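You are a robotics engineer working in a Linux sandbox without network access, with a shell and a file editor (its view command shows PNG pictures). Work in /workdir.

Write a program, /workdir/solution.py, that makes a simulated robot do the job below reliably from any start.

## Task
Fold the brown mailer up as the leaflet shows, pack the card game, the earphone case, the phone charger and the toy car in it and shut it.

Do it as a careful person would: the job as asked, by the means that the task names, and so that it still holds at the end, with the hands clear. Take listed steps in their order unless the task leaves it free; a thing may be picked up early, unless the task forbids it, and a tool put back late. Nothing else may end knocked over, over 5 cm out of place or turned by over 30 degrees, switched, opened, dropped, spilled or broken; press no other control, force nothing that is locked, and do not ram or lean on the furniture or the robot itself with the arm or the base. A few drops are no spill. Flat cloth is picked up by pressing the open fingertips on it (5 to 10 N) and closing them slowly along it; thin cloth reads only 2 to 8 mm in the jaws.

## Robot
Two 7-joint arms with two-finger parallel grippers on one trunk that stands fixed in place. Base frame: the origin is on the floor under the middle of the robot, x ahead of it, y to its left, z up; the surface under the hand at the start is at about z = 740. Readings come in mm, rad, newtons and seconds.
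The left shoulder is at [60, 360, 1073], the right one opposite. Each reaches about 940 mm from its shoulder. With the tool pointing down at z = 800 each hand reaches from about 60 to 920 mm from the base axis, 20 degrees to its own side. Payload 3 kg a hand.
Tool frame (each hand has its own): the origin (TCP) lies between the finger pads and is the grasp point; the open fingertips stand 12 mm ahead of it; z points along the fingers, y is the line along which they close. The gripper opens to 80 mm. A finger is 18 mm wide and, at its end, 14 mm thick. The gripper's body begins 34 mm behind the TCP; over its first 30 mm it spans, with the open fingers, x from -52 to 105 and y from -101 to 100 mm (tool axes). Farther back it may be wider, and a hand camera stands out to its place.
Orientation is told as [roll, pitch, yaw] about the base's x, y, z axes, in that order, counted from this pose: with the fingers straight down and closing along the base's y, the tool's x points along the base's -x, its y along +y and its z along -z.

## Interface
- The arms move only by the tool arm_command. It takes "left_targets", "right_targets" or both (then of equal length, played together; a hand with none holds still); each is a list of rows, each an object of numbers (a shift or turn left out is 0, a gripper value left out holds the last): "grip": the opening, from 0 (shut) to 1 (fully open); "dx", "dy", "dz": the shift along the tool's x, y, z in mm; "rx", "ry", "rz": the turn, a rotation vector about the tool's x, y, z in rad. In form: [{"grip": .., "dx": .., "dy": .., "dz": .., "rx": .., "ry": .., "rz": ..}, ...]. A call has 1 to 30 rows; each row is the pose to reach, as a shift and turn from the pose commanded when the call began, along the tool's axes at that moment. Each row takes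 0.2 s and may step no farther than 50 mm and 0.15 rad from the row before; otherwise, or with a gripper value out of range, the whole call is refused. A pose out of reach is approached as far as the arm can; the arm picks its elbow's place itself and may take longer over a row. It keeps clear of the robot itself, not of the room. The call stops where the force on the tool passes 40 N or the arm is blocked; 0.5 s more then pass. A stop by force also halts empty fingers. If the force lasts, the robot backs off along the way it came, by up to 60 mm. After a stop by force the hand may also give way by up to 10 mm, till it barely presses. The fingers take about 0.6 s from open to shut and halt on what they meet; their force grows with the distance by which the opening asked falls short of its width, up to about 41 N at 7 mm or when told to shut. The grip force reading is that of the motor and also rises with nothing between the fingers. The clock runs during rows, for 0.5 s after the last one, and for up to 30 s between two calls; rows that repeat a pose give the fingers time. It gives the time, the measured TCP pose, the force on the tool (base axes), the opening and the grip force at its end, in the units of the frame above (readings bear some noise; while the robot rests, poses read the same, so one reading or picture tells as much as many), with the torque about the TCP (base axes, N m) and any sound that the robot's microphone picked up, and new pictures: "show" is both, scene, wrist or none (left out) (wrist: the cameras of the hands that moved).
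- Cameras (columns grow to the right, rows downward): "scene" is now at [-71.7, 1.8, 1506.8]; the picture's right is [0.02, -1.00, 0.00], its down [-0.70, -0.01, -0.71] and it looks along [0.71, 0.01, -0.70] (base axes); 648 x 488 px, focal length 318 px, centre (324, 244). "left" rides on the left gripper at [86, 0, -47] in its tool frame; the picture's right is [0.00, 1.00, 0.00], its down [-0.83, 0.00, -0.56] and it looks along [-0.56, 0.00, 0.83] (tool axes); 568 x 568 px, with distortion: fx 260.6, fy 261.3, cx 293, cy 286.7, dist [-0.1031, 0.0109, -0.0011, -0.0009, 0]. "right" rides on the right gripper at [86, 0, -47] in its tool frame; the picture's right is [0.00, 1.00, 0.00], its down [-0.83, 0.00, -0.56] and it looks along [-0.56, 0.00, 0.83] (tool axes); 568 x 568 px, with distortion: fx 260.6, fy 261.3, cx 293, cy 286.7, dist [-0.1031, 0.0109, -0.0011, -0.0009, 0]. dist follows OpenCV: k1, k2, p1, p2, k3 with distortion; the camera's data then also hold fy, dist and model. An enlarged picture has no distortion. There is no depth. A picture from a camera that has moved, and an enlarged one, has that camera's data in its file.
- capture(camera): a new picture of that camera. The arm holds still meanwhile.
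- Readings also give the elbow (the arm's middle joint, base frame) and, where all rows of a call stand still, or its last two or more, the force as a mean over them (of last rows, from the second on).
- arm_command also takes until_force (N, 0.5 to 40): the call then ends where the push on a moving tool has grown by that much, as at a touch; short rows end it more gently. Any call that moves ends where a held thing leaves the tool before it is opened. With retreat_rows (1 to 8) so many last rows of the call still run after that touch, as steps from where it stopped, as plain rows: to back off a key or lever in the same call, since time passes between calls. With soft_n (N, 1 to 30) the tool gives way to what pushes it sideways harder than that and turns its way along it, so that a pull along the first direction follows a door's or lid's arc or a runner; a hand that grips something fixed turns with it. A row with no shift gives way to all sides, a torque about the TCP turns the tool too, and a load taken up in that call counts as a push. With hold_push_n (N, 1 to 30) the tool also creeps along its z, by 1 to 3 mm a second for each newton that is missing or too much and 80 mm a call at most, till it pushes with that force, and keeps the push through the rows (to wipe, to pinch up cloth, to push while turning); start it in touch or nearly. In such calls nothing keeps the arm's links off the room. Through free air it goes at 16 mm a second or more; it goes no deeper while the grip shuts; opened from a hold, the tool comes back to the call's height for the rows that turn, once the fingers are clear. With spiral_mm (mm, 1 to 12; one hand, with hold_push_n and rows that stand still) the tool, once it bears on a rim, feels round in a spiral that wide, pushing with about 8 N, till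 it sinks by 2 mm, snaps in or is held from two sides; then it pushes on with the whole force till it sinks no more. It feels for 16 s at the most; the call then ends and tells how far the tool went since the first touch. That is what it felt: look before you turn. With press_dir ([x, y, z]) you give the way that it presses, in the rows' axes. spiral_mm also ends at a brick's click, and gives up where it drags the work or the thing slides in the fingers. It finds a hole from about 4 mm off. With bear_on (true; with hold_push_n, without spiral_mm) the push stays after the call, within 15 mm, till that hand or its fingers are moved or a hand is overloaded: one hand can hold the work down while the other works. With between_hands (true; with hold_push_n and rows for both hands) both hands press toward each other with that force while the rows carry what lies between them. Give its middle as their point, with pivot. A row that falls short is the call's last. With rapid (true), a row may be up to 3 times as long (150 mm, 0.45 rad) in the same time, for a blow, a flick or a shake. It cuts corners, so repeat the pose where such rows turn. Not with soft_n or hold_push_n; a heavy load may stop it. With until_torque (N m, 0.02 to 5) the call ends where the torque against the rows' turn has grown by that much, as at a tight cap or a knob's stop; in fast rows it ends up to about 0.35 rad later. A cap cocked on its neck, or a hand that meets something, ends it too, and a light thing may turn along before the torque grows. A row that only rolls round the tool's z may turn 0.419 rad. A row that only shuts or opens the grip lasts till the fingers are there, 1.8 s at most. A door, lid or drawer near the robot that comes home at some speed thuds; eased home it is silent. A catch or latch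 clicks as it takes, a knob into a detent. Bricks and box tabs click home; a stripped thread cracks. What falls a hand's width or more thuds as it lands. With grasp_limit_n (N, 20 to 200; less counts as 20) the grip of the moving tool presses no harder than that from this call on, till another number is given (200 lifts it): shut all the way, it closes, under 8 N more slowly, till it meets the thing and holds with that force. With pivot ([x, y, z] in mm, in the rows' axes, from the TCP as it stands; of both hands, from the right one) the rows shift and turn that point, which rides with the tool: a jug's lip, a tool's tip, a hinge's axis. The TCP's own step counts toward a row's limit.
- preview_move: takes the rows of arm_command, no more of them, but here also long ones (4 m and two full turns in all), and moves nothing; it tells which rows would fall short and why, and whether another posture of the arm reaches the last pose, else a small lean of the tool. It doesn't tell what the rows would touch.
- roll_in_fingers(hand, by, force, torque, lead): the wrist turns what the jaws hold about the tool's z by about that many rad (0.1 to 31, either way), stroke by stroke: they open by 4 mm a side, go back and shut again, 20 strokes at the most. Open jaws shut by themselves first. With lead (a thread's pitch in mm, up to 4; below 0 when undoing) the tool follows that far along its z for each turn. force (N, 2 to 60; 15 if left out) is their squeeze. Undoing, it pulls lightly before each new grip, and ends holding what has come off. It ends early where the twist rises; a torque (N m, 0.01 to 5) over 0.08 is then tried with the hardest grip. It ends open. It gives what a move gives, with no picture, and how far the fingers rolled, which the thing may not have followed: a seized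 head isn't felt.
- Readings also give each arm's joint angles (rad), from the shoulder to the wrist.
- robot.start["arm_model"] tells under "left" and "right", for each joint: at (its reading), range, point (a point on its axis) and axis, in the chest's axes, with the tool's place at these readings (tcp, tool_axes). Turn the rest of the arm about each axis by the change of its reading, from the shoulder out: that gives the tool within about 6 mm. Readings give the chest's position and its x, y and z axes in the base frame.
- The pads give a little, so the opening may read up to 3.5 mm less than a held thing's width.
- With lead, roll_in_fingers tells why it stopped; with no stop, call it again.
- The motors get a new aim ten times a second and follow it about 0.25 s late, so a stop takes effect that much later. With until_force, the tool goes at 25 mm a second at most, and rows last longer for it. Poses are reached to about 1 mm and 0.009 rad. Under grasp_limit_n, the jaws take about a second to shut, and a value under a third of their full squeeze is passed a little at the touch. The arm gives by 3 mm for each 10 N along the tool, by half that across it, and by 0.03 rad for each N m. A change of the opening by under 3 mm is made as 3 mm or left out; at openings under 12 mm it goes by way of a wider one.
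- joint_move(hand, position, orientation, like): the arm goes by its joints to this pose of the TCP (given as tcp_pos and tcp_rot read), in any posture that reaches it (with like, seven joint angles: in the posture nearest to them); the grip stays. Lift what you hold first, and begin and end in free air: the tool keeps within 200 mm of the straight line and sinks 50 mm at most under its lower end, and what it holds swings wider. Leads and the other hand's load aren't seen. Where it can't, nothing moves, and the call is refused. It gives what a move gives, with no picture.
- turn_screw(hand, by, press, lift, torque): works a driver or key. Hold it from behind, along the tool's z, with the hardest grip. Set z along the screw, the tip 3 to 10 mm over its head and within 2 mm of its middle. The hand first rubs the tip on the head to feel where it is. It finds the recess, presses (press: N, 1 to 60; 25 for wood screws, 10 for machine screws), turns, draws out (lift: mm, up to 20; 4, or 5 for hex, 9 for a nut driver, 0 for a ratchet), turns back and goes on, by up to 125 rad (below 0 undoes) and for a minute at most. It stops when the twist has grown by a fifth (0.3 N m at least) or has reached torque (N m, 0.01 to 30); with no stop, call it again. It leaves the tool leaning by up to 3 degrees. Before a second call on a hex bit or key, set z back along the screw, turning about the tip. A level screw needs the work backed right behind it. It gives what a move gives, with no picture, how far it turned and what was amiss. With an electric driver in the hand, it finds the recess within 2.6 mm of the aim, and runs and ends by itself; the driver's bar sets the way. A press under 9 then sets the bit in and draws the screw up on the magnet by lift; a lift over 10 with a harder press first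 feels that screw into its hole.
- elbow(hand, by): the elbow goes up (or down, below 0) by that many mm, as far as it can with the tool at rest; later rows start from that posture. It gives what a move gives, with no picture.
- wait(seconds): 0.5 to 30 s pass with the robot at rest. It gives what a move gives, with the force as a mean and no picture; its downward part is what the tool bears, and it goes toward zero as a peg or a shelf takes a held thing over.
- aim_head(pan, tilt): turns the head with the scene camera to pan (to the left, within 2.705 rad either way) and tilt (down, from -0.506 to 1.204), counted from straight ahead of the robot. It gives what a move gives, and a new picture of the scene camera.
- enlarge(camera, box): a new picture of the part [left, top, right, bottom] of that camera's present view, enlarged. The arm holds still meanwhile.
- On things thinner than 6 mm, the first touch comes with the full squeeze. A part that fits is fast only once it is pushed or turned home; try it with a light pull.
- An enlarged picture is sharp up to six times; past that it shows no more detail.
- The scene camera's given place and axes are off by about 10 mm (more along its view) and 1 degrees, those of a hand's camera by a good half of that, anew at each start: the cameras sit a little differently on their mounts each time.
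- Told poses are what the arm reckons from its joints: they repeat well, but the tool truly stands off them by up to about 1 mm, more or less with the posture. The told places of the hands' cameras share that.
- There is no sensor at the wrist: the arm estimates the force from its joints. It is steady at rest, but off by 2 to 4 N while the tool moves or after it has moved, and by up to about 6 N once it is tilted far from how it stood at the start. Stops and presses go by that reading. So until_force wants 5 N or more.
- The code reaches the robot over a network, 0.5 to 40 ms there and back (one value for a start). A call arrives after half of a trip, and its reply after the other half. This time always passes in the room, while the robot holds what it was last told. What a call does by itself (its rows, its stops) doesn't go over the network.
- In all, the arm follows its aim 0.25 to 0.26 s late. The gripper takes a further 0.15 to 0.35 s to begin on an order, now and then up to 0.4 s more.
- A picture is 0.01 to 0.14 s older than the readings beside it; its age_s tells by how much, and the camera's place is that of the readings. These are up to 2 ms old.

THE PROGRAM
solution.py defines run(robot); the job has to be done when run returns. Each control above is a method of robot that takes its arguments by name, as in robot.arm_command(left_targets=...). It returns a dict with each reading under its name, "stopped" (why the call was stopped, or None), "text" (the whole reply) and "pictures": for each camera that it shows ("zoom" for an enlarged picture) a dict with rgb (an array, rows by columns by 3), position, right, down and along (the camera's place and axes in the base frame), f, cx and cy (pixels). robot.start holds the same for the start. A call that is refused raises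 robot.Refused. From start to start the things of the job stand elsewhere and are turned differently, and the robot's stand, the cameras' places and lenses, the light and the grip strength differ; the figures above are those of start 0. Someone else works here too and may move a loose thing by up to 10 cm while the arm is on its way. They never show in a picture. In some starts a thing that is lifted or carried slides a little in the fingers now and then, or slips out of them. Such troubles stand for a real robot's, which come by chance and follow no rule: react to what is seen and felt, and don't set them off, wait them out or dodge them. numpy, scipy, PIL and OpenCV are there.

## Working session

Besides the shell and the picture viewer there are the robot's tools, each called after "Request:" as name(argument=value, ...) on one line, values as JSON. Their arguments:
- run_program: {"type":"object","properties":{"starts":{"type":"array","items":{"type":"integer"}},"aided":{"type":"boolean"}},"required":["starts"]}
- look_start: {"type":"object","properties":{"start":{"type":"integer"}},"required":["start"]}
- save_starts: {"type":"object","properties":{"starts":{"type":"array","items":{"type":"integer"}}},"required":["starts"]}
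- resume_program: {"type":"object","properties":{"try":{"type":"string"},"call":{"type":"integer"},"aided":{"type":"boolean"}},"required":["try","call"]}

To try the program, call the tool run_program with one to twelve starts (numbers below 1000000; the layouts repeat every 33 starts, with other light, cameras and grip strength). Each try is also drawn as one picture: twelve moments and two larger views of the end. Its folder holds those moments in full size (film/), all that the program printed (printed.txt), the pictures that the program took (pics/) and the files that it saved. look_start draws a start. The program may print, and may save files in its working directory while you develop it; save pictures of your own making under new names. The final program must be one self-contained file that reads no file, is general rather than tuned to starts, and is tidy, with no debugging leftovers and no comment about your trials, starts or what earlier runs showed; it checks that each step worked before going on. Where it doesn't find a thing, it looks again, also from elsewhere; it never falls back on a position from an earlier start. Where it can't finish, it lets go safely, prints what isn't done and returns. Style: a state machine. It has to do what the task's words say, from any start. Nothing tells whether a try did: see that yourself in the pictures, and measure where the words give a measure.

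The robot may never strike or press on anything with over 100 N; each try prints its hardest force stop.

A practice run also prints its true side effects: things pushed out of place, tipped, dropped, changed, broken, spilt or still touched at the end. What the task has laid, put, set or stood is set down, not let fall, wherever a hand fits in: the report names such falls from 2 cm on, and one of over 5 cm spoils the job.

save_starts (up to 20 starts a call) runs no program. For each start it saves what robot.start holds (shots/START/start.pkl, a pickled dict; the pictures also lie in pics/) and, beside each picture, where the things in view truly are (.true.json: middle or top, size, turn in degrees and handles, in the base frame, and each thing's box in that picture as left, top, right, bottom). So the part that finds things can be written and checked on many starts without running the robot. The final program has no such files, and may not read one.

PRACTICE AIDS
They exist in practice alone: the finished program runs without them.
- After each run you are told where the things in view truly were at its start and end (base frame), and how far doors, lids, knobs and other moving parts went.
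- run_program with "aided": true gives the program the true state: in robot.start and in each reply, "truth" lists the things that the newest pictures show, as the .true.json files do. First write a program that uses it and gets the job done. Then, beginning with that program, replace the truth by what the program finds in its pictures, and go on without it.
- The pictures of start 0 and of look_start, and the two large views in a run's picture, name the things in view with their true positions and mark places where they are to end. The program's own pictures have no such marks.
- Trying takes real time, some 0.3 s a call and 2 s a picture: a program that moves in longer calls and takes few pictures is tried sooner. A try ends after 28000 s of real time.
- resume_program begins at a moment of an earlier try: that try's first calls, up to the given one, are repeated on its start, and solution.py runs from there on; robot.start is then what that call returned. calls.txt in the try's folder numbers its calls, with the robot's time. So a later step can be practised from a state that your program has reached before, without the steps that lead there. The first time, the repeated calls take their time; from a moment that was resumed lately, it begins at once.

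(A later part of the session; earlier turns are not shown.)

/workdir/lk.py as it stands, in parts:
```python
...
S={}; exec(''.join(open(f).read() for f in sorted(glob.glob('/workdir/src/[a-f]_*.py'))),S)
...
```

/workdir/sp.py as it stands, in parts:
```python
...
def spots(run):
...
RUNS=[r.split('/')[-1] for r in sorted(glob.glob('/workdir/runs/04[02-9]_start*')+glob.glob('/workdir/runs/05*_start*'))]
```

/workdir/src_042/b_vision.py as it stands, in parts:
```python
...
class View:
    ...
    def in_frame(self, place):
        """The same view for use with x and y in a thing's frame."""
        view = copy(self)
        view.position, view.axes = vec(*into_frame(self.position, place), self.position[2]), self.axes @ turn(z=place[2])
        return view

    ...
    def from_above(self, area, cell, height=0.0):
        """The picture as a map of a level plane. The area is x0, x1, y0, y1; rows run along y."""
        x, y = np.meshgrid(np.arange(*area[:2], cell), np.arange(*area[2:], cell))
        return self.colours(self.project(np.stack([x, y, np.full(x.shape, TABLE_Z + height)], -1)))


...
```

```bash
cd /workdir; cat src/f_job.py
```

```text
# ---------------------------------------------------------------- the job

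LOOK_HEIGHT, HOVER = 250.0, 100.0
TABLE_AREA = (400, 900, -200, 600)
OVERHANG = 33.0


def both_sides(part, value):
    return {f"{name} {part}": value for name in HAND.values()}


def side_up(side):
    angles = {"front ear": 90, "back ear": 90, "wall": 90, "top": 82, "inner wall": 98}
    return {f"{HAND[side]} {part}": angle for part, angle in angles.items()}


class Job:
    """The state machine. Each state does one step, checks it and names the state that follows."""

    TO_DO = {"survey": "finding the mailer", "align": "laying the blank at the table's edge",
             "front": "folding the front wall", "back": "folding the back wall",
             "left_side": "folding the left side", "right_side": "folding the right side",
             "pack": "packing the four things", "wings": "folding the lid's wings",
             "shut": "shutting the lid", "press": "pressing the lid home"}
    AGAIN_FROM = {"shut": "wings", "press": "wings"}
    TRIES = 5

    def __init__(self, robot):
        self.robot, self.arms = robot, Arms(robot)
        self.cameras = {name: Camera(name) for name in ("left", "right", "scene")}
        self.mailer = self.tray = self.edge = None
        self.loose, self.other_shapes = {}, []
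        self.seen, self.packed, self.packer, self.disturbed = {}, [], None, False

    def run(self):
        state, failures, failed = "survey", Counter(), False
        while state != "done":
            try:
                if failed and state != "survey":
                    self.look()
                state, failed = getattr(self, state)(), False
            except (StepFailed, self.robot.Refused) as error:
                print(f"Trouble with {self.TO_DO[state]}: {error}")
                self.let_go()
                failures[state, len(self.packed)] += 1
                if failures[state, len(self.packed)] == self.TRIES:
                    names = list(self.TO_DO)
                    print("Not done:", ", ".join(self.TO_DO[name] for name in names[names.index(state):]))
                    return
                state, failed = self.AGAIN_FROM.get(state, state), True
        print("The mailer is folded, packed and shut.")

    # ------------------------------------------------------------ getting about

    def go(self, targets, over=0.0):
        """Takes hands to poses in the base frame, by way of a height where one is given."""
        arms, ways = self.arms, {}
        for side, target in targets.items():
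            begin, end = arms.here(side), to_frame(target, arms.place)
            ways[side] = [shifted(p, z=max(over - p.position[2], 0)) for p in (begin, end) if over] + [end, end]
        arms.move(ways, step=48)

    def lookout(self, side, middle, out=150.0, height=LOOK_HEIGHT):
        """A pose beside a point from which the hand's camera looks across it."""
        place = vec(np.clip(middle[0] - 20, 520, 680), middle[1], -90)
        return from_frame(within_reach(side, sided(side, (out, 0, height), 180, 12, 0, 80), place), place)

    def clear_height(self):
        return LOOK_HEIGHT - 15 if "back" in self.mailer else 0.0

    def go_to_lookouts(self, out, height):
        """An arm that has got twisted on its way there is set right, higher up."""
        targets = {side: self.lookout(side, self.middle(), out, height) for side in HAND}
        with suppress(FellShort):
            self.go(targets, self.clear_height())
        for side in filter(self.arms.is_twisted, HAND):
            self.arms.move({side: [shifted(self.arms.here(side), z=80)]}, may_stop=True)
            with suppress(self.robot.Refused):
                self.arms.untwist(side, self.lookout(side, self.middle(), out + 40, 330))
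        self.go(targets)

    def let_go(self):
        """Sets down an item that is still held, opens the jaws a little and draws both hands back."""
        arms = self.arms
        for side in HAND:
            try:
                if side == self.packer and arms.holds(side) and arms.gap(side) > 12:
                    arms.move({side: [shifted(arms.here(side), z=12 - arms.here(side).position[2])]}, step=5, until_force=7)
                wide = arms.here(side, min(arms.gap(side) + 12, 80))
                arms.move({side: [wide] * 3 + [drawn_back(wide, 60)] * bool(wide.position[2] < LOOK_HEIGHT - 30)}, step=15)
            except (StepFailed, self.robot.Refused) as error:
                print(f"The {HAND[side]} hand could not draw back: {error}")

    # ------------------------------------------------------------ looking

    def view(self, name):
        return View(self.cameras[name], self.robot.capture(camera=name)["pictures"][name])

    def head_view(self, pan):
        return View(self.cameras["scene"], self.robot.aim_head(pan=pan, tilt=0.8)["pictures"]["scene"])

    def middle(self):
        return onto_table([(0, 20 if "back" in self.mailer else 55)], place_of(self.mailer))[0]

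    def expect(self, shape, *other_shapes):
        """Notes how the mailer should be folded when it is next seen, and how else it may be."""
        self.mailer.update(shape)
        self.other_shapes = other_shapes

    def look(self):
        """Measures the mailer with both hands' cameras."""
        for out, height in ((150, LOOK_HEIGHT), (210, 330), (150, LOOK_HEIGHT)):
            self.go_to_lookouts(out, height)
            if self.measure([self.view(name) for name in HAND.values()]):
                return
            place, score = search(MAILER, self.mailer, self.view("scene"), is_brown, TABLE_AREA, range(0, 360, 6), 5)
            if score > 0.4:
                self.mailer = put_at(self.mailer, place)
        raise StepFailed("the mailer is not to be seen")

    def measure(self, views):
        def best_of(guesses):
            fits = [fit(MAILER, guess, views, dict(self.loose, x=15, y=15, yaw=6)) for guess in guesses]
            return max(fits, key=lambda result: result.share)

        guesses = [dict(self.mailer, **shape) for shape in ({}, *self.other_shapes)]
        best = best_of(guesses)
        enough = 0.6 if "left wall" in self.mailer else 0.42
        if best.share < enough + 0.15:
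            area, yaws = around(place_of(self.mailer), 130), self.mailer["yaw"] + np.arange(-40, 41, 4)
            best = best_of([best.state] + [put_at(guess, search(MAILER, guess, view, is_brown, area, yaws, 4)[0])
                                           for guess in guesses for view in views])
        if best.share < enough or max(best.spread["x"], best.spread["y"]) > 3:
            return False
        self.mailer, self.other_shapes = best.state, ()
        self.arms.place = place_of(best.state)
        return True

    def view_over(self, side, point):
        frame = vec(*point[:2], 0)
        self.go({side: from_frame(within_reach(side, pose((-30, 0, 235), tool(), 80), frame), frame)}, LOOK_HEIGHT)
        return self.view(HAND[side])

    def find_tray(self, view):
        """Finds the tray with the head's camera, which looks about if need be, and makes sure of it with the right hand's."""
        area = (self.edge[0] + 90, 950, -520, self.middle()[1] - 200)
        for out, next_pan in ((380, -0.2), (450, 0.1), (450, -0.5)):
            place, score = search(TRAY, {}, view, is_brown, area, range(0, 180, 4), 4, 12)
            if score > 0.4:
                view = self.view_over(RIGHT, place)
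                place, _ = search(TRAY, {}, view, is_brown, around(place, 100), range(0, 180, 4), 3, 12)
                result = fit(TRAY, put_at({}, place), [view], dict(x=15, y=15, yaw=6))
                if result.share > 0.6 and any(spot(item, view, around(place, 90)) for item in ITEMS):
                    return place_of(result.state)
            self.go({RIGHT: self.lookout(RIGHT, (540, -150), out)})
            view = self.head_view(next_pan)
        raise StepFailed("the tray is not to be seen")

    def find_blank(self):
        """Finds the blank roughly with the head's camera, which looks about if need be."""
        view = self.view("scene")
        for enough, next_pan in ((0.62, 0.3), (0.5, -0.2), (0.5, 0.7), (0.45, 0.1), (0.4, 0.3)):
            view.balance((560, 900, -250, 600))
            place, score = search(MAILER, {}, view, is_brown, TABLE_AREA, range(0, 360, 6), 5)
            if score > enough:
                return place
            self.go({side: self.lookout(side, (540, 0), 450) for side in HAND})
            view = self.head_view(next_pan)
        raise StepFailed("the blank is not to be seen")

    def survey(self):
        """Sees the blank from four sides. Its known outline then tells how the cameras sit on their mounts."""
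        place = self.find_blank()
        self.mailer = put_at({}, place)
        frame = vec(np.clip(self.middle()[0], 600, 720), min(self.middle()[1], 270), -90)
        self.go({side: from_frame(sided(side, (135, -130, 240), 90, 0, 0, 80), frame) for side in HAND})
        views = [self.view(name) for name in HAND.values()]
        for view in views:
            view.balance((place[0] - 100, place[0] + 220, place[1] - 450, place[1] + 450))
        self.go({side: self.lookout(side, self.middle(), 170, 200) for side in HAND})
        views += [self.view(name) for name in HAND.values()]
        places = np.array([search(MAILER, {}, view, is_brown, around(place, 150), place[2] + np.arange(-30, 31, 3), 4)[0]
                           for view in views])
        places[:, 2] = place[2] + wrap(places[:, 2] - place[2])
        if (np.abs(places - np.median(places, 0)) < (25, 25, 10)).all(1).sum() < 3:
            raise StepFailed("the pictures do not agree on where the blank is")
        hands = [self.cameras[name] for name in HAND.values()]
        result = fit(MAILER, put_at({}, np.median(places, 0)), views, dict(x=20, y=20, yaw=5), (16, 10, 6, 4, 3, 3), hands)
        edges = [edge for view in views[:2] if (edge := find_table_edge(view, result.state["x"] + 20))]
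        if result.share < 0.55 or len(edges) < 2 or abs(np.subtract(*edges) @ (1, 200)) > 10:
            raise StepFailed("the blank's outline or the table's edge is unclear")
        self.mailer, self.edge = result.state, np.mean(edges, 0)
        self.arms.place = place_of(self.mailer)
        view = self.view("scene")
        self.calibrate_head(view)
        self.tray = self.find_tray(view)
        self.look()
        return "align"

    def calibrate_head(self, view):
        yaws = self.mailer["yaw"] + np.arange(-6, 7, 3)
        place, _ = search(MAILER, {}, view, is_brown, around(place_of(self.mailer), 90), yaws, 4)
        view.camera.mount[:3] += view.axes @ vec(*(place_of(self.mailer) - place)[:2], 0)
        fit(MAILER, self.mailer, [view], dict(x=0.1), (6, 4, 3, 3), [view.camera])

    # ------------------------------------------------------------ moving the mailer

    def edge_at(self, y):
        return self.edge[0] + self.edge[1] * y

    def lies_at(self, station):
        x, y, yaw = place_of(self.mailer) - station
        return abs(x) < 7 and abs(y) < 16 and abs(wrap(yaw)) < 3

    def edge_station(self):
        """Where the blank's left part hangs over the table's edge, and whether it lies there."""
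        yaw = 2 - np.degrees(self.edge[1])
        places = np.array([(self.edge_at(y) + OVERHANG, y, yaw) for y in range(0, 400, 10)])
        poses = Rehearsal((fold_front,), (fold_back,)).poses
        station = choose_station(put_at({}, (0, 0, 0)), poses, self.tray, places, (places[0, 0], 150, yaw))
        return station, self.lies_at(station)

    def bring(self, poses, ideal_yaw, keep_free=np.zeros((0, 2)), yaws=range(-135, -55, 5)):
        """Carries the box to a place on the table where these poses can be taken."""
        edge = self.edge_at(200)
        places = np.vstack([combinations(edge + np.arange(62, 160, 10), range(0, 400, 10), yaws), place_of(self.mailer)])
        places = places[onto_table(MAILER["base"].outline, places)[..., 0].min(1) > edge]
        self.carry(choose_station(self.mailer, poses, self.tray, places, (570, 100, ideal_yaw), keep_free))

    def carry(self, station):
        arms = self.arms
        for _ in range(3):
            if self.lies_at(station):
                return
            grips = [Grip(side, 0, 4, 16) if self.packed else Grip(side, 30, 4, 36) for side in (RIGHT, LEFT)]
            routes = [choose_route(self.mailer, {grip.side: [on_front_wall(grip)]}, self.tray, station, self.edge_at(200))
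                      for grip in grips]
            costs = [cost + overreach(grip.side, [on_front_wall(grip)], place_of(self.mailer))[0].clip(0) ** 2
                     for grip, (_, cost) in zip(grips, routes)]
            choice = int(costs[1] + 5 < costs[0])
            grip, route = grips[choice], routes[choice][0]
            farthest = grip.side * np.max(grip.side * np.r_[route[:, 1], self.mailer["y"]])
            self.go({-grip.side: self.lookout(-grip.side, (560, farthest), 310)})
            self.go({grip.side: from_frame(on_front_wall(grip, 90, 180, grip.opening), arms.place)})
            self.hold(grip)
            carry_box(arms, grip, route)
            self.mailer = put_at(self.mailer, arms.place)
            leave_box(arms, grip)
            self.look()

    def hold(self, grip):
        take_box(self.arms, grip, self.mailer["front"])
        if not 1.5 < self.arms.gap(grip.side) < 8:
            raise StepFailed("the jaws did not close on the front wall")

    def drag_toward(self, station):
        """Slides the blank with the fingertips of both hands, which can turn it too, or else of the left one."""
        place = place_of(self.mailer)
        change = np.clip(wrap(station[2] - place[2]), -60, 60)
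        goal = vec(station[0] + 0.7 * max(abs(wrap(station[2] - place[2])) - 25, 0), station[1], place[2] + change)
        for lean in (18, -18):
            tips = {LEFT: drag_tip(LEFT, place[2] + change / 2, 18), RIGHT: drag_tip(RIGHT, place[2] + change / 2, lean)}
            if overreach(RIGHT, [tips[RIGHT]], place)[0] <= 0:
                break
        else:
            tips, goal = {LEFT: drag_tip(LEFT, place[2], 18, 0)}, vec(station[0] + 30, station[1] + 30, place[2])
            self.go({RIGHT: self.lookout(RIGHT, goal, 310)})
        poses = {side: [tip] for side, tip in tips.items()}
        if (goal[:2] != station[:2]).any():
            goal = choose_station(self.mailer, poses, self.tray, goal + combinations((-20, 0), range(0, 200, 10), [0]), goal)
        drag_blank(self.arms, tips, choose_route(self.mailer, poses, self.tray, goal, self.edge_at(200))[0])
        self.mailer = put_at(self.mailer, self.arms.place)
        self.look()

    def align(self):
        """Brings the blank to the table's edge, in as many goes as it takes."""
        for _ in range(7):
            station, there = self.edge_station()
            if there:
                return "front"
            if self.mailer.get("front", 0) > 40:
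                self.carry(station)
            else:
                self.drag_toward(station)
        raise StepFailed("the blank does not follow the fingers")

    # ------------------------------------------------------------ folding

    def front(self):
        if self.mailer.get("front", 0) < 72:
            self.align()
            self.loose.update(both_sides("front ear", 15), front=12)
            self.expect(dict(both_sides("front ear", -14), front=84),
                        *(dict(both_sides("front ear", 0), front=angle) for angle in (82, 55, 28, 0)))
            fold_front(self.arms)
            self.look()
        if self.mailer["front"] < 68:
            raise StepFailed("the front wall does not stay up")
        return "back"

    def back(self):
        if self.mailer.get("back", 0) < 82:
            self.align()
            self.loose.update(both_sides("back ear", 15), **both_sides("wing", 5), back=10, lid=12, tuck=8)
            self.expect(dict(both_sides("back ear", -24), back=90, lid=-12),
                        *(dict(both_sides("back ear", -angle / 8), back=angle, lid=-angle / 6) for angle in (72, 50, 25, 0)))
            fold_back(self.arms)
            self.look()
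        if self.mailer["back"] < 72:
            raise StepFailed("the back wall does not stay up")
        return "left_side"

    def left_side(self):
        self.fold_side(LEFT, Grip(RIGHT, 69, 31, 36))
        return "right_side"

    def right_side(self):
        self.fold_side(RIGHT, Grip(LEFT, 57, 31, 36))
        return "pack"

    def fold_ears(self, side):
        arms = self.arms
        fold_front_ear(arms, side)
        for farther_back in (0, 15, 30):
            fold_back_ear(arms, side, self.mailer[f"{HAND[side]} back ear"] - farther_back)
            pinched = arms.gap(side) > 1.5
            if pinched:
                draw_back_wall_in(arms, side)
            leave_ear(arms, side)
            if pinched:
                return
        raise StepFailed("the back ear does not stand along the side")

    def fold_side(self, side, grip):
        arms = self.arms
        steps = (take_box, grip), (fold_front_ear, side), (fold_back_ear, side, -30), (roll_side, side), (latch_side, side)
        self.bring(Rehearsal(*steps).poses, -90 + 6 * side)
        self.hold(grip)
        self.fold_ears(side)
        arms.clicks = 0
        roll_side(arms, side)
        for reach in (115, 119, 123):
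            if arms.clicks < 2:
                latch_side(arms, side, reach)
        leave_side(arms, side)
        leave_box(arms, grip)
        if not arms.clicks:
            raise StepFailed("the tabs did not click into their slots")
        self.mailer.update(side_up(side), front=90, back=90)
        self.loose.update(front=4, back=4)
        for part in side_up(side):
            self.loose.pop(part, None)
        self.look()

    # ------------------------------------------------------------ packing and shutting

    def look_for(self, item):
        """Looks over the tray, and if the item is not there, over the table round it and beside the box."""
        side, box = self.packer, place_of(self.mailer)
        beside = onto_table([(170 * np.sign(into_frame(self.tray, box)[0]), -10)], box)[0]
        for middle, reach in ((self.tray[:2], 110), (beside, 150), (self.tray[:2], 220)):
            view, (near, *others) = self.view_over(side, middle), around(middle, reach)
            area = (max(near, self.edge_at(middle[1]) + 15), *others)
            self.seen = {other.name: spot(other, view, area) for other in ITEMS[len(self.packed):]}
            if self.seen[item.name]:
                return
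        raise StepFailed(f"the {item.name} is not to be seen")

    def take(self, item):
        """Hovers over the item until a picture shows it right under the fingers, picks it up and returns it as held."""
        arms, side, box = self.arms, self.packer, place_of(self.mailer)
        for _ in range(6):
            if not self.seen.get(item.name):
                self.look_for(item)
            item = self.seen.pop(item.name)
            x, y = into_frame(item.place, box)
            if abs(x) < 118 + item.width / 2 and abs(y) < 90:
                arms.place = box
                slide_item(arms, side, item, x, y)
                continue
            place = item.place + (0, 0, 180 * (into_frame(SHOULDER[side], item.place)[0] > 0))
            in_tray = (np.abs(into_frame(place, self.tray)) < TRAY_SIZE[:2] / 2).all()
            item = reached_for(side, item._replace(place=place, floor=TRAY_FLOOR * in_tray), box)
            self.go({side: from_frame(on_item(item, HOVER), place)})
            found = spot(item, self.view(HAND[side]), around(place, 70))
            twist = found and wrap(2 * (found.place[2] - place[2])) / 2
            if found and np.linalg.norm(found.place[:2] - place[:2]) < 15 and abs(twist) < 20:
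                arms.place, self.disturbed = vec(*found.place[:2], place[2] + twist), True
                pick_item(arms, side, found)
                return found
            self.seen[item.name] = found
        raise StepFailed(f"the {item.name} does not stay in sight")

    def check_box(self, item):
        """Looks into the box, with the hand above it, and notes the item as packed if it lies there."""
        views = [self.view(HAND[self.packer]), self.view(HAND[-self.packer])]
        self.measure(views)
        found = spot(item, views[0].in_frame(place_of(self.mailer)), (-74, 74, -30, 30), light=0.6)
        if found:
            x, half = found.place[0], np.abs(cos_sin(found.place[2])) @ (found.length, found.width) / 2
            self.packed.append((x - half, x + half, resting_height(self.packed, x, half - 3) + found.height))
            self.disturbed = False
        return bool(found)

    def pack(self):
        """Puts the next item in the box, unless it has already fallen in."""
        arms, item = self.arms, with_free_place(ITEMS[len(self.packed)], self.packed)
        if not self.packed and not self.disturbed:
            self.packer = LEFT if self.tray[1] > -45 else RIGHT
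            behind_lid = combinations(np.linspace(-170, 170, 7), np.linspace(-100, 400, 9))
            self.bring({self.packer: [in_box(with_free_place(each, []), 20) for each in ITEMS]}, -92, behind_lid, range(-115, -30, 5))
        side = self.packer
        self.go({-side: self.lookout(LEFT, self.middle(), 240) if side == RIGHT else self.lookout(RIGHT, self.tray, 380)},
                self.clear_height())
        if self.disturbed:
            self.go({side: from_frame(opened(in_box(item, 110 - item.floor), 60), place_of(self.mailer))}, LOOK_HEIGHT)
        if not (self.disturbed and self.check_box(item)):
            item = with_free_place(self.take(item), self.packed)
            arms.place = place_of(self.mailer)
            put_item(arms, side, item)
            if not self.check_box(item):
                raise StepFailed(f"the {item.name} is not to be seen in the box")
        if len(self.packed) == len(ITEMS):
            arms.move({side: [arms.here(side)]}, grasp_limit_n=200)
            self.look()
            return "wings"
        following = self.seen.get(ITEMS[len(self.packed)].name)
        way = round_the_lid(into_frame(following.place if following else self.tray, arms.place), 125, 125)
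        arms.move({side: way[:0:-1]}, step=48)
        return "pack"

    def slope(self):
        return 180 - self.mailer["back"] - self.mailer["lid"]

    def wing_angles(self, sides):
        return {side: self.mailer[f"{HAND[side]} wing"] for side in sides}

    def wings(self):
        """Bends both wings until they stand half way in."""
        if self.slope() < 60:
            return "press"
        steps = (fork_wings, 105), (push_wings, dict.fromkeys(HAND, 22), 105), (clamp_wings, dict.fromkeys(HAND, 55), 105)
        self.bring(Rehearsal(*steps, (fold_tuck, 105), (lower_lid,)).poses, -92)
        if max(self.wing_angles(HAND).values()) < 12:
            fork_wings(self.arms, self.slope())
            self.expect(both_sides("wing", 22))
            self.look()
        if max(self.wing_angles(HAND).values()) < 50:
            push_wings(self.arms, self.wing_angles(HAND), self.slope())
            self.expect(both_sides("wing", 57))
            self.look()
        return "shut"

    def take_lid(self):
        """Clamps both wings on the lid. If the jaws' gap tells that one is not flat, it is bent again while the other is held."""
        arms, sides = self.arms, list(HAND)
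        for tries_left in (2, 1, 0):
            clamp_wings(arms, self.wing_angles(sides), self.slope())
            sides = [side for side in sides if not 1.5 < arms.gap(side) < 14]
            self.expect({f"{name} wing": 42 if side in sides else 102 for side, name in HAND.items()})
            if not sides:
                return
            if len(sides) == 2 or not tries_left:
                leave_wings(arms, HAND, self.slope())
                raise StepFailed("a wing does not fold flat")
            leave_wings(arms, sides, self.slope())
            push_wings(arms, self.wing_angles(sides), self.slope())
            self.expect({f"{HAND[sides[0]]} wing": 57})

    def shut(self):
        self.take_lid()
        fold_tuck(self.arms, self.slope())
        self.expect(dict(lid=90, tuck=90), *(dict(lid=angle, tuck=55) for angle in (70, 45, 20, 0)))
        lower_lid(self.arms)
        self.look()
        return "press"

    def press(self):
        """Sees to it that the lid is home."""
        if 60 < self.mailer["lid"] < 84:
            press_lid(self.arms)
            self.look()
        if self.mailer["lid"] < 84:
            raise StepFailed("the lid does not stay shut")
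        return "done"


def run(robot):
    Job(robot).run()
```

```bash
cd /workdir; ls runs | tail -30
```

```text
040_start4
040_start5
040_start6
040_start8
040_start9
041_start1
042_start0
042_start10
042_start11
042_start12
042_start13
042_start14
042_start16
042_start3
042_start4
042_start5
042_start6
042_start7
043_start15
043_start17
043_start18
043_start19
043_start34
043_start35
043_start40
043_start41
043_start42
043_start43
043_start49
043_start7
```

```bash
cd /workdir; cat > a1.py <<'E'
"""in-box: score for the present item (true) and for items not yet in the box (false positives)"""
import sys,pickle,numpy as np
from multiprocessing import Pool
from sp import *
def score(item,view,area,light,f):
    shape=S['block'](item.length,item.width,item.height,item.floor,item.bevel)
    return S['search'](shape,{},view,lambda c:f(c/light),area,range(0,180,10),2.5,item.floor+item.height)
warmth=S['warmth']
def b1(c): return np.clip((105-c.max(-1))/45,0,1)*(np.abs(warmth(c))<0.15)*c.any(-1)
def b2(c): return np.clip((105-c.max(-1))/45,0,1)*(np.abs(warmth(c)-0.03)<0.18)*c.any(-1)
def b3(c): return np.clip((105-c.max(-1))/45,0,1)*(np.abs(c[...,0]-c[...,2])<0.15*(c[...,0]+c[...,2])+8)*c.any(-1)
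def b4(c): return np.clip((105-c.max(-1))/45,0,1)*(np.abs(c[...,0]-c[...,2])<22)*c.any(-1)
def one(run):
    out=[]
    for s in spots(run):
        if not s['inbox']: continue
        v=s['view']().in_frame(s['box']); it=[i for i in S['ITEMS'] if i.name=='earphone case'][0]._replace(floor=3)
        if s['name'] in('earphone case','card game'):
            r=[score(it,v,(-74,74,-30,30),0.6,f) for f in(b1,b2,b3,b4)]+[score(it,v,(-74,74,-30,30),np.float32([.66,.6,.54]),b1)]
            out.append((run,s['n'],s['name'],s['truth'],[round(x[1],2) for x in r],r[3][0].round()))
    return out
if __name__=='__main__':
    R=sum(Pool(2).map(one,[r for r in RUNS if r[:3] in('042','043')]),[])
    for r in sorted(R,key=lambda r:r[2]): print(r[0],r[1],r[2][:4],r[3] and r[3][0],r[4],r[5])
E
OMP_NUM_THREADS=1 python a1.py 2>&1 | cut -c1-150
```

```text
042_start0 143 card [-35.0, 2.0, 751.0] [0.29, 0.32, 0.26, 0.61, 0.25] [-59.  28.  80.]
042_start10 153 card [-34.0, 5.0, 751.0] [0.21, 0.26, 0.3, 0.55, 0.29] [-62.  28.  80.]
042_start11 133 card [-36.0, 2.0, 751.0] [0.2, 0.14, 0.29, 0.48, 0.18] [-62.  28. 100.]
042_start12 160 card [-34.0, 2.0, 751.0] [0.13, 0.14, 0.18, 0.49, 0.15] [-59. -10.  90.]
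042_start13 150 card [-35.0, 2.0, 751.0] [0.33, 0.39, 0.45, 0.49, 0.42] [-66.  25.  90.]
042_start14 152 card [-36.0, 5.0, 751.0] [0.16, 0.17, 0.15, 0.66, 0.16] [-62.  28.  90.]
042_start16 150 card [-33.0, 0.0, 751.0] [0.18, 0.23, 0.27, 0.54, 0.25] [-59.  28. 160.]
042_start3 142 card [-35.0, 3.0, 751.0] [0.19, 0.19, 0.2, 0.5, 0.17] [-62.  28.  90.]
042_start4 144 card [-34.0, 4.0, 751.0] [0.16, 0.36, 0.41, 0.47, 0.33] [-64.  28.  80.]
042_start5 161 card [-36.0, 2.0, 751.0] [0.25, 0.21, 0.2, 0.6, 0.19] [-66. -12.  90.]
042_start6 131 card [-35.0, 4.0, 751.0] [0.25, 0.16, 0.18, 0.46, 0.16] [66. 28. 90.]
042_start7 128 card [-33.0, 0.0, 751.0] [0.25, 0.23, 0.28, 0.66, 0.2] [-64.  -8.  90.]
043_start15 149 card [-35.0, 2.0, 751.0] [0.15, 0.16, 0.2, 0.44, 0.16] [-56.  28.  80.]
043_start17 154 card [398.0, 24.0, 757.0] [0.01, 0.02, 0.18, 0.52, 0.14] [ 68. -10.  90.]
043_start17 167 card [398.0, 24.0, 757.0] [0.01, 0.02, 0.16, 0.51, 0.16] [ 71. -10.  90.]
043_start17 185 card [-33.0, 1.0, 751.0] [0.23, 0.26, 0.38, 0.52, 0.22] [ 71. -10.  90.]
043_start18 157 card [-34.0, 7.0, 751.0] [0.37, 0.41, 0.51, 0.6, 0.41] [-66. -10.  90.]
043_start19 161 card [-35.0, 2.0, 751.0] [0.36, 0.38, 0.48, 0.55, 0.43] [-72. -10.  80.]
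043_start34 167 card [-35.0, 2.0, 751.0] [0.25, 0.28, 0.26, 0.56, 0.3] [-62.  28.  80.]
043_start35 161 card [-36.0, 0.0, 751.0] [0.32, 0.34, 0.41, 0.48, 0.35] [-69.  -8.  90.]
043_start40 161 card [-34.0, 5.0, 751.0] [0.19, 0.23, 0.27, 0.49, 0.22] [-62.  28.  80.]
043_start41 150 card [-35.0, 2.0, 751.0] [0.3, 0.24, 0.27, 0.55, 0.17] [ 71. -10.  90.]
043_start42 151 card [-35.0, 2.0, 751.0] [0.03, 0.07, 0.12, 0.15, 0.1] [-34. -12.  90.]
043_start43 155 card [-34.0, 2.0, 751.0] [0.19, 0.22, 0.25, 0.45, 0.24] [-59.  28.  70.]
043_start49 157 card [-33.0, 3.0, 751.0] [0.18, 0.2, 0.23, 0.53, 0.26] [-62.  28.  90.]
043_start7 156 card [251.0, 164.0, 753.0] [0.0, 0.0, 0.0, 0.09, 0.06] [-74.  28. 140.]
043_start7 177 card [251.0, 164.0, 753.0] [0.0, 0.0, 0.0, 0.04, 0.12] [74. 25. 50.]
043_start7 198 card [251.0, 164.0, 753.0] [0.0, 0.0, 0.0, 0.1, 0.06] [-74.  28.  60.]
043_start7 221 card [251.0, 164.0, 753.0] [0.0, 0.0, 0.0, 0.1, 0.04] [-74.  28.  60.]
042_start0 157 earp [34.0, 6.0, 753.0] [0.64, 0.77, 0.83, 0.73, 0.65] [34.  2. 90.]
042_start10 167 earp [34.0, -1.0, 753.0] [0.78, 0.83, 0.85, 0.81, 0.65] [36. -2. 80.]
042_start11 147 earp [33.0, 0.0, 753.0] [0.79, 0.81, 0.78, 0.57, 0.56] [31.  0. 90.]
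042_start12 174 earp [32.0, 1.0, 753.0] [0.74, 0.83, 0.86, 0.86, 0.82] [28.  5. 90.]
042_start13 164 earp [34.0, 3.0, 753.0] [0.68, 0.74, 0.79, 0.54, 0.71] [-72. -12.  80.]
042_start14 173 earp [290.0, 53.0, 755.0] [0.16, 0.19, 0.23, 0.57, 0.18] [-72.  -8.  90.]
042_start14 187 earp [34.0, 5.0, 753.0] [0.72, 0.8, 0.83, 0.65, 0.76] [34.  0. 90.]
042_start16 173 earp [281.0, 23.0, 755.0] [0.16, 0.2, 0.21, 0.56, 0.2] [-62.  28.  90.]
042_start16 187 earp [33.0, -1.0, 753.0] [0.65, 0.75, 0.81, 0.86, 0.8] [31. -2. 90.]
042_start3 156 earp [34.0, 1.0, 753.0] [0.73, 0.78, 0.85, 0.59, 0.74] [34.  0. 90.]
042_start4 158 earp [35.0, 7.0, 753.0] [0.76, 0.56, 0.55, 0.5, 0.46] [-66.  28. 100.]
042_start5 175 earp [33.0, 2.0, 753.0] [0.77, 0.85, 0.87, 0.59, 0.58] [-74. -18.   0.]
042_start6 145 earp [35.0, 3.0, 753.0] [0.74, 0.76, 0.8, 0.53, 0.57] [68. -8. 90.]
043_start15 163 earp [32.0, 5.0, 753.0] [0.56, 0.69, 0.76, 0.82, 0.77] [31.  0. 90.]
043_start17 207 earp [459.0, 193.0, 755.0] [0.28, 0.29, 0.26, 0.55, 0.25] [ 68. -10. 100.]
043_start17 222 earp [34.0, 1.0, 753.0] [0.76, 0.83, 0.79, 0.58, 0.64] [ 68. -10.  90.]
043_start18 178 earp [363.0, 161.0, 755.0] [0.31, 0.38, 0.49, 0.61, 0.31] [-69. -10.  90.]
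043_start18 192 earp [33.0, 3.0, 753.0] [0.68, 0.8, 0.84, 0.81, 0.68] [31. -2. 80.]
043_start19 175 earp [33.0, 4.0, 753.0] [0.75, 0.86, 0.86, 0.53, 0.66] [-74. -18.  10.]
043_start34 181 earp [33.0, 6.0, 753.0] [0.71, 0.78, 0.83, 0.52, 0.8] [38.  5.  0.]
043_start35 175 earp [33.0, -2.0, 753.0] [0.74, 0.81, 0.85, 0.57, 0.67] [34. -2. 90.]
043_start40 175 earp [32.0, 3.0, 753.0] [0.75, 0.81, 0.84, 0.82, 0.7] [34.  0. 90.]
043_start41 164 earp [34.0, 0.0, 753.0] [0.74, 0.72, 0.64, 0.52, 0.5] [68. -8. 90.]
043_start42 165 earp [32.0, 1.0, 753.0] [0.38, 0.53, 0.6, 0.71, 0.62] [31. -2. 90.]
043_start42 178 earp [32.0, 1.0, 753.0] [0.4, 0.55, 0.63, 0.68, 0.63] [31. -2. 90.]
043_start42 217 earp [32.0, -1.0, 753.0] [0.32, 0.49, 0.55, 0.65, 0.59] [31. -5. 90.]
043_start42 236 earp [32.0, -1.0, 753.0] [0.33, 0.5, 0.55, 0.64, 0.59] [31. -5. 90.]
043_start42 255 earp [32.0, -1.0, 753.0] [0.32, 0.48, 0.54, 0.72, 0.55] [31. -5. 90.]
043_start43 170 earp [33.0, 1.0, 753.0] [0.78, 0.85, 0.88, 0.77, 0.72] [ 34.  -2. 100.]
043_start49 171 earp [31.0, -2.0, 753.0] [0.8, 0.87, 0.89, 0.82, 0.71] [34. -2. 90.]
```

```bash
cd /workdir; cat > a2.py <<'E'
import sys,pickle,numpy as np
from multiprocessing import Pool
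from sp import *
from a1 import score,b1,b2
warmth=S['warmth']
def one(run):
    out=[]
    for s in spots(run):
        if not s['inbox']: continue
        v=s['view']().in_frame(s['box'])
        c=v.from_above((-80,80,-50,50),4,10).reshape(-1,3); c=c[S['is_brown'](c)]; m=np.median(c,0)
        for nm,prev in(('earphone case','card game'),('phone charger','toy car')):
            it=[i for i in S['ITEMS'] if i.name==nm][0]._replace(floor=3 if nm[0]=='e' else 23)
            if s['name'] in(nm,prev):
                res=[round(score(it,v,(-74,74,-30,30),0.6,it.looks_like)[1],2)]
                for nom in ((1.27,1,.73),(1.33,1,.67)):
                    t=m/m.mean()/np.array(nom); res.append(round(score(it,v,(-74,74,-30,30),np.float32(0.6*t),it.looks_like)[1],2))
                pres=s['name']==nm and s['truth'] and abs(s['truth'][0][0])<80
                out.append((nm,bool(pres),run,s['n'],m.round(),round(float(warmth(m)),2),res))
    return out
if __name__=='__main__':
    R=sum(Pool(2).map(one,[r for r in RUNS if r[:3] in('042','043')]),[])
    for nm in('earphone case','phone charger'):
        for p in(False,True):
            A=np.array([r[-1] for r in R if r[:2]==(nm,p)]); print(nm,p,len(A),'min',A.min(0),'p10',np.percentile(A,10,0),'p90',np.percentile(A,90,0),'max',A.max(0))
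    for r in R:
        if r[:2]==('earphone case',True): print(r[2:])
E
OMP_NUM_THREADS=1 python a2.py 2>&1 | cut -c1-170
```

```text
earphone case False 33 min [0. 0. 0.] p10 [0.002 0.002 0.002] p90 [0.318 0.308 0.286] max [0.37 0.39 0.34]
earphone case True 26 min [0.32 0.36 0.15] p10 [0.355 0.455 0.285] p90 [0.78 0.77 0.73] max [0.8  0.79 0.75]
phone charger False 25 min [0. 0. 0.] p10 [0. 0. 0.] p90 [0.158 0.17  0.11 ] max [0.32 0.31 0.25]
phone charger True 21 min [0.45 0.46 0.44] p10 [0.59 0.6  0.56] p90 [0.75 0.76 0.75] max [0.78 0.78 0.77]
('042_start0', 157, array([29., 22., 15.], dtype=float32), 0.27, [0.64, 0.74, 0.62])
('042_start10', 167, array([41., 34., 25.], dtype=float32), 0.21, [0.78, 0.75, 0.7])
('042_start11', 147, array([40., 33., 24.], dtype=float32), 0.21, [0.79, 0.77, 0.73])
('042_start12', 174, array([52., 42., 31.], dtype=float32), 0.24, [0.74, 0.74, 0.67])
('042_start13', 164, array([38., 31., 22.], dtype=float32), 0.23, [0.68, 0.67, 0.56])
('042_start14', 187, array([44., 35., 24.], dtype=float32), 0.26, [0.72, 0.74, 0.65])
('042_start16', 187, array([39., 28., 19.], dtype=float32), 0.3, [0.65, 0.77, 0.67])
('042_start3', 156, array([32., 25., 17.], dtype=float32), 0.26, [0.73, 0.75, 0.71])
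('042_start4', 158, array([40., 32., 24.], dtype=float32), 0.22, [0.76, 0.75, 0.71])
('042_start5', 175, array([35., 28., 21.], dtype=float32), 0.22, [0.77, 0.75, 0.65])
('042_start6', 145, array([40., 32., 23.], dtype=float32), 0.23, [0.74, 0.74, 0.68])
('043_start15', 163, array([43., 33., 23.], dtype=float32), 0.27, [0.56, 0.62, 0.47])
('043_start17', 222, array([35., 28., 20.], dtype=float32), 0.23, [0.76, 0.75, 0.71])
('043_start18', 192, array([27., 22., 15.], dtype=float32), 0.25, [0.68, 0.77, 0.61])
('043_start19', 175, array([34., 28., 21.], dtype=float32), 0.21, [0.75, 0.72, 0.62])
('043_start34', 181, array([37., 30., 21.], dtype=float32), 0.24, [0.71, 0.72, 0.63])
('043_start35', 175, array([38., 30., 22.], dtype=float32), 0.24, [0.74, 0.74, 0.7])
('043_start40', 175, array([40., 31., 23.], dtype=float32), 0.24, [0.75, 0.75, 0.73])
('043_start41', 164, array([33., 27., 20.], dtype=float32), 0.22, [0.74, 0.74, 0.7])
('043_start42', 165, array([43., 31., 22.], dtype=float32), 0.28, [0.38, 0.5, 0.33])
('043_start42', 178, array([46., 34., 24.], dtype=float32), 0.28, [0.4, 0.5, 0.33])
('043_start42', 217, array([42., 31., 24.], dtype=float32), 0.25, [0.32, 0.36, 0.15])
('043_start42', 236, array([42., 32., 24.], dtype=float32), 0.25, [0.33, 0.36, 0.16])
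('043_start42', 255, array([42., 31., 22.], dtype=float32), 0.27, [0.32, 0.41, 0.24])
('043_start43', 170, array([39., 32., 23.], dtype=float32), 0.22, [0.78, 0.78, 0.74])
('043_start49', 171, array([38., 31., 23.], dtype=float32), 0.22, [0.8, 0.79, 0.75])
```

```bash
cd /workdir; cat > a3.py <<'E'
import sys,pickle,numpy as np
from multiprocessing import Pool
from sp import *
from a1 import score
def adj(item,v):
    flat=item; up=flat._replace(width=flat.height,height=flat.width)
    return [round(score(l,v,(-74,74,-30,30),lit,item.looks_like)[1]-h,2) for l,lit,h in((flat,.6,0),(flat,.408,.1),(up,.6,.12),(up,.408,.2))]
def one(run):
    out=[]; names=[i.name for i in S['ITEMS']]
    for s in spots(run):
        if not s['inbox']: continue
        v=s['view']().in_frame(s['box']); k=names.index(s['name']); pres=bool(s['truth'] and abs(s['truth'][0][0])<80)
        for j in (k,k+1):
            if j<4: out.append((names[j],pres and j==k,run,s['n'],adj(S['ITEMS'][j]._replace(floor=3 if j<2 else 22),v)))
    return out
if __name__=='__main__':
    R=sum(Pool(2).map(one,[r for r in RUNS if r[:3] in('042','043')]),[])
    for nm in [i.name for i in S['ITEMS']]:
        for p in(False,True):
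            A=np.array([r[-1] for r in R if r[:2]==(nm,p)]); print(nm,p,len(A),'min',A.min(0),'p10',np.percentile(A,10,0).round(2),'p90',np.percentile(A,90,0).round(2),'max',A.max(0))
E
OMP_NUM_THREADS=1 python a3.py 2>&1 | cut -c1-170
```

```text
card game False 6 min [ 0.   -0.1  -0.12 -0.2 ] p10 [ 0.   -0.1  -0.12 -0.2 ] p90 [ 0.   -0.1  -0.12 -0.2 ] max [ 0.   -0.1  -0.12 -0.2 ]
card game True 23 min [0.5  0.4  0.2  0.12] p10 [0.63 0.53 0.25 0.17] p90 [0.7  0.6  0.32 0.24] max [0.7  0.6  0.33 0.25]
earphone case False 33 min [ 0.   -0.1  -0.12 -0.2 ] p10 [ 0.   -0.1  -0.11 -0.2 ] p90 [ 0.32  0.05  0.24 -0.  ] max [0.37 0.1  0.29 0.12]
earphone case True 26 min [0.32 0.08 0.23 0.01] p10 [0.36 0.14 0.27 0.06] p90 [0.78 0.64 0.56 0.46] max [0.8  0.66 0.59 0.48]
toy car False 33 min [ 0.02 -0.08 -0.1  -0.18] p10 [ 0.03 -0.07 -0.09 -0.17] p90 [ 0.05 -0.05 -0.06 -0.14] max [ 0.05 -0.04 -0.06 -0.14]
toy car True 21 min [0.62 0.57 0.5  0.44] p10 [0.67 0.58 0.61 0.54] p90 [0.72 0.65 0.67 0.62] max [0.76 0.7  0.7  0.63]
phone charger False 25 min [ 0.   -0.09 -0.12 -0.18] p10 [ 0.   -0.08 -0.12 -0.17] p90 [0.16 0.17 0.08 0.09] max [0.34 0.38 0.24 0.25]
phone charger True 21 min [0.46 0.52 0.35 0.4 ] p10 [0.6  0.63 0.45 0.47] p90 [0.76 0.72 0.59 0.56] max [0.77 0.73 0.6  0.56]
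```

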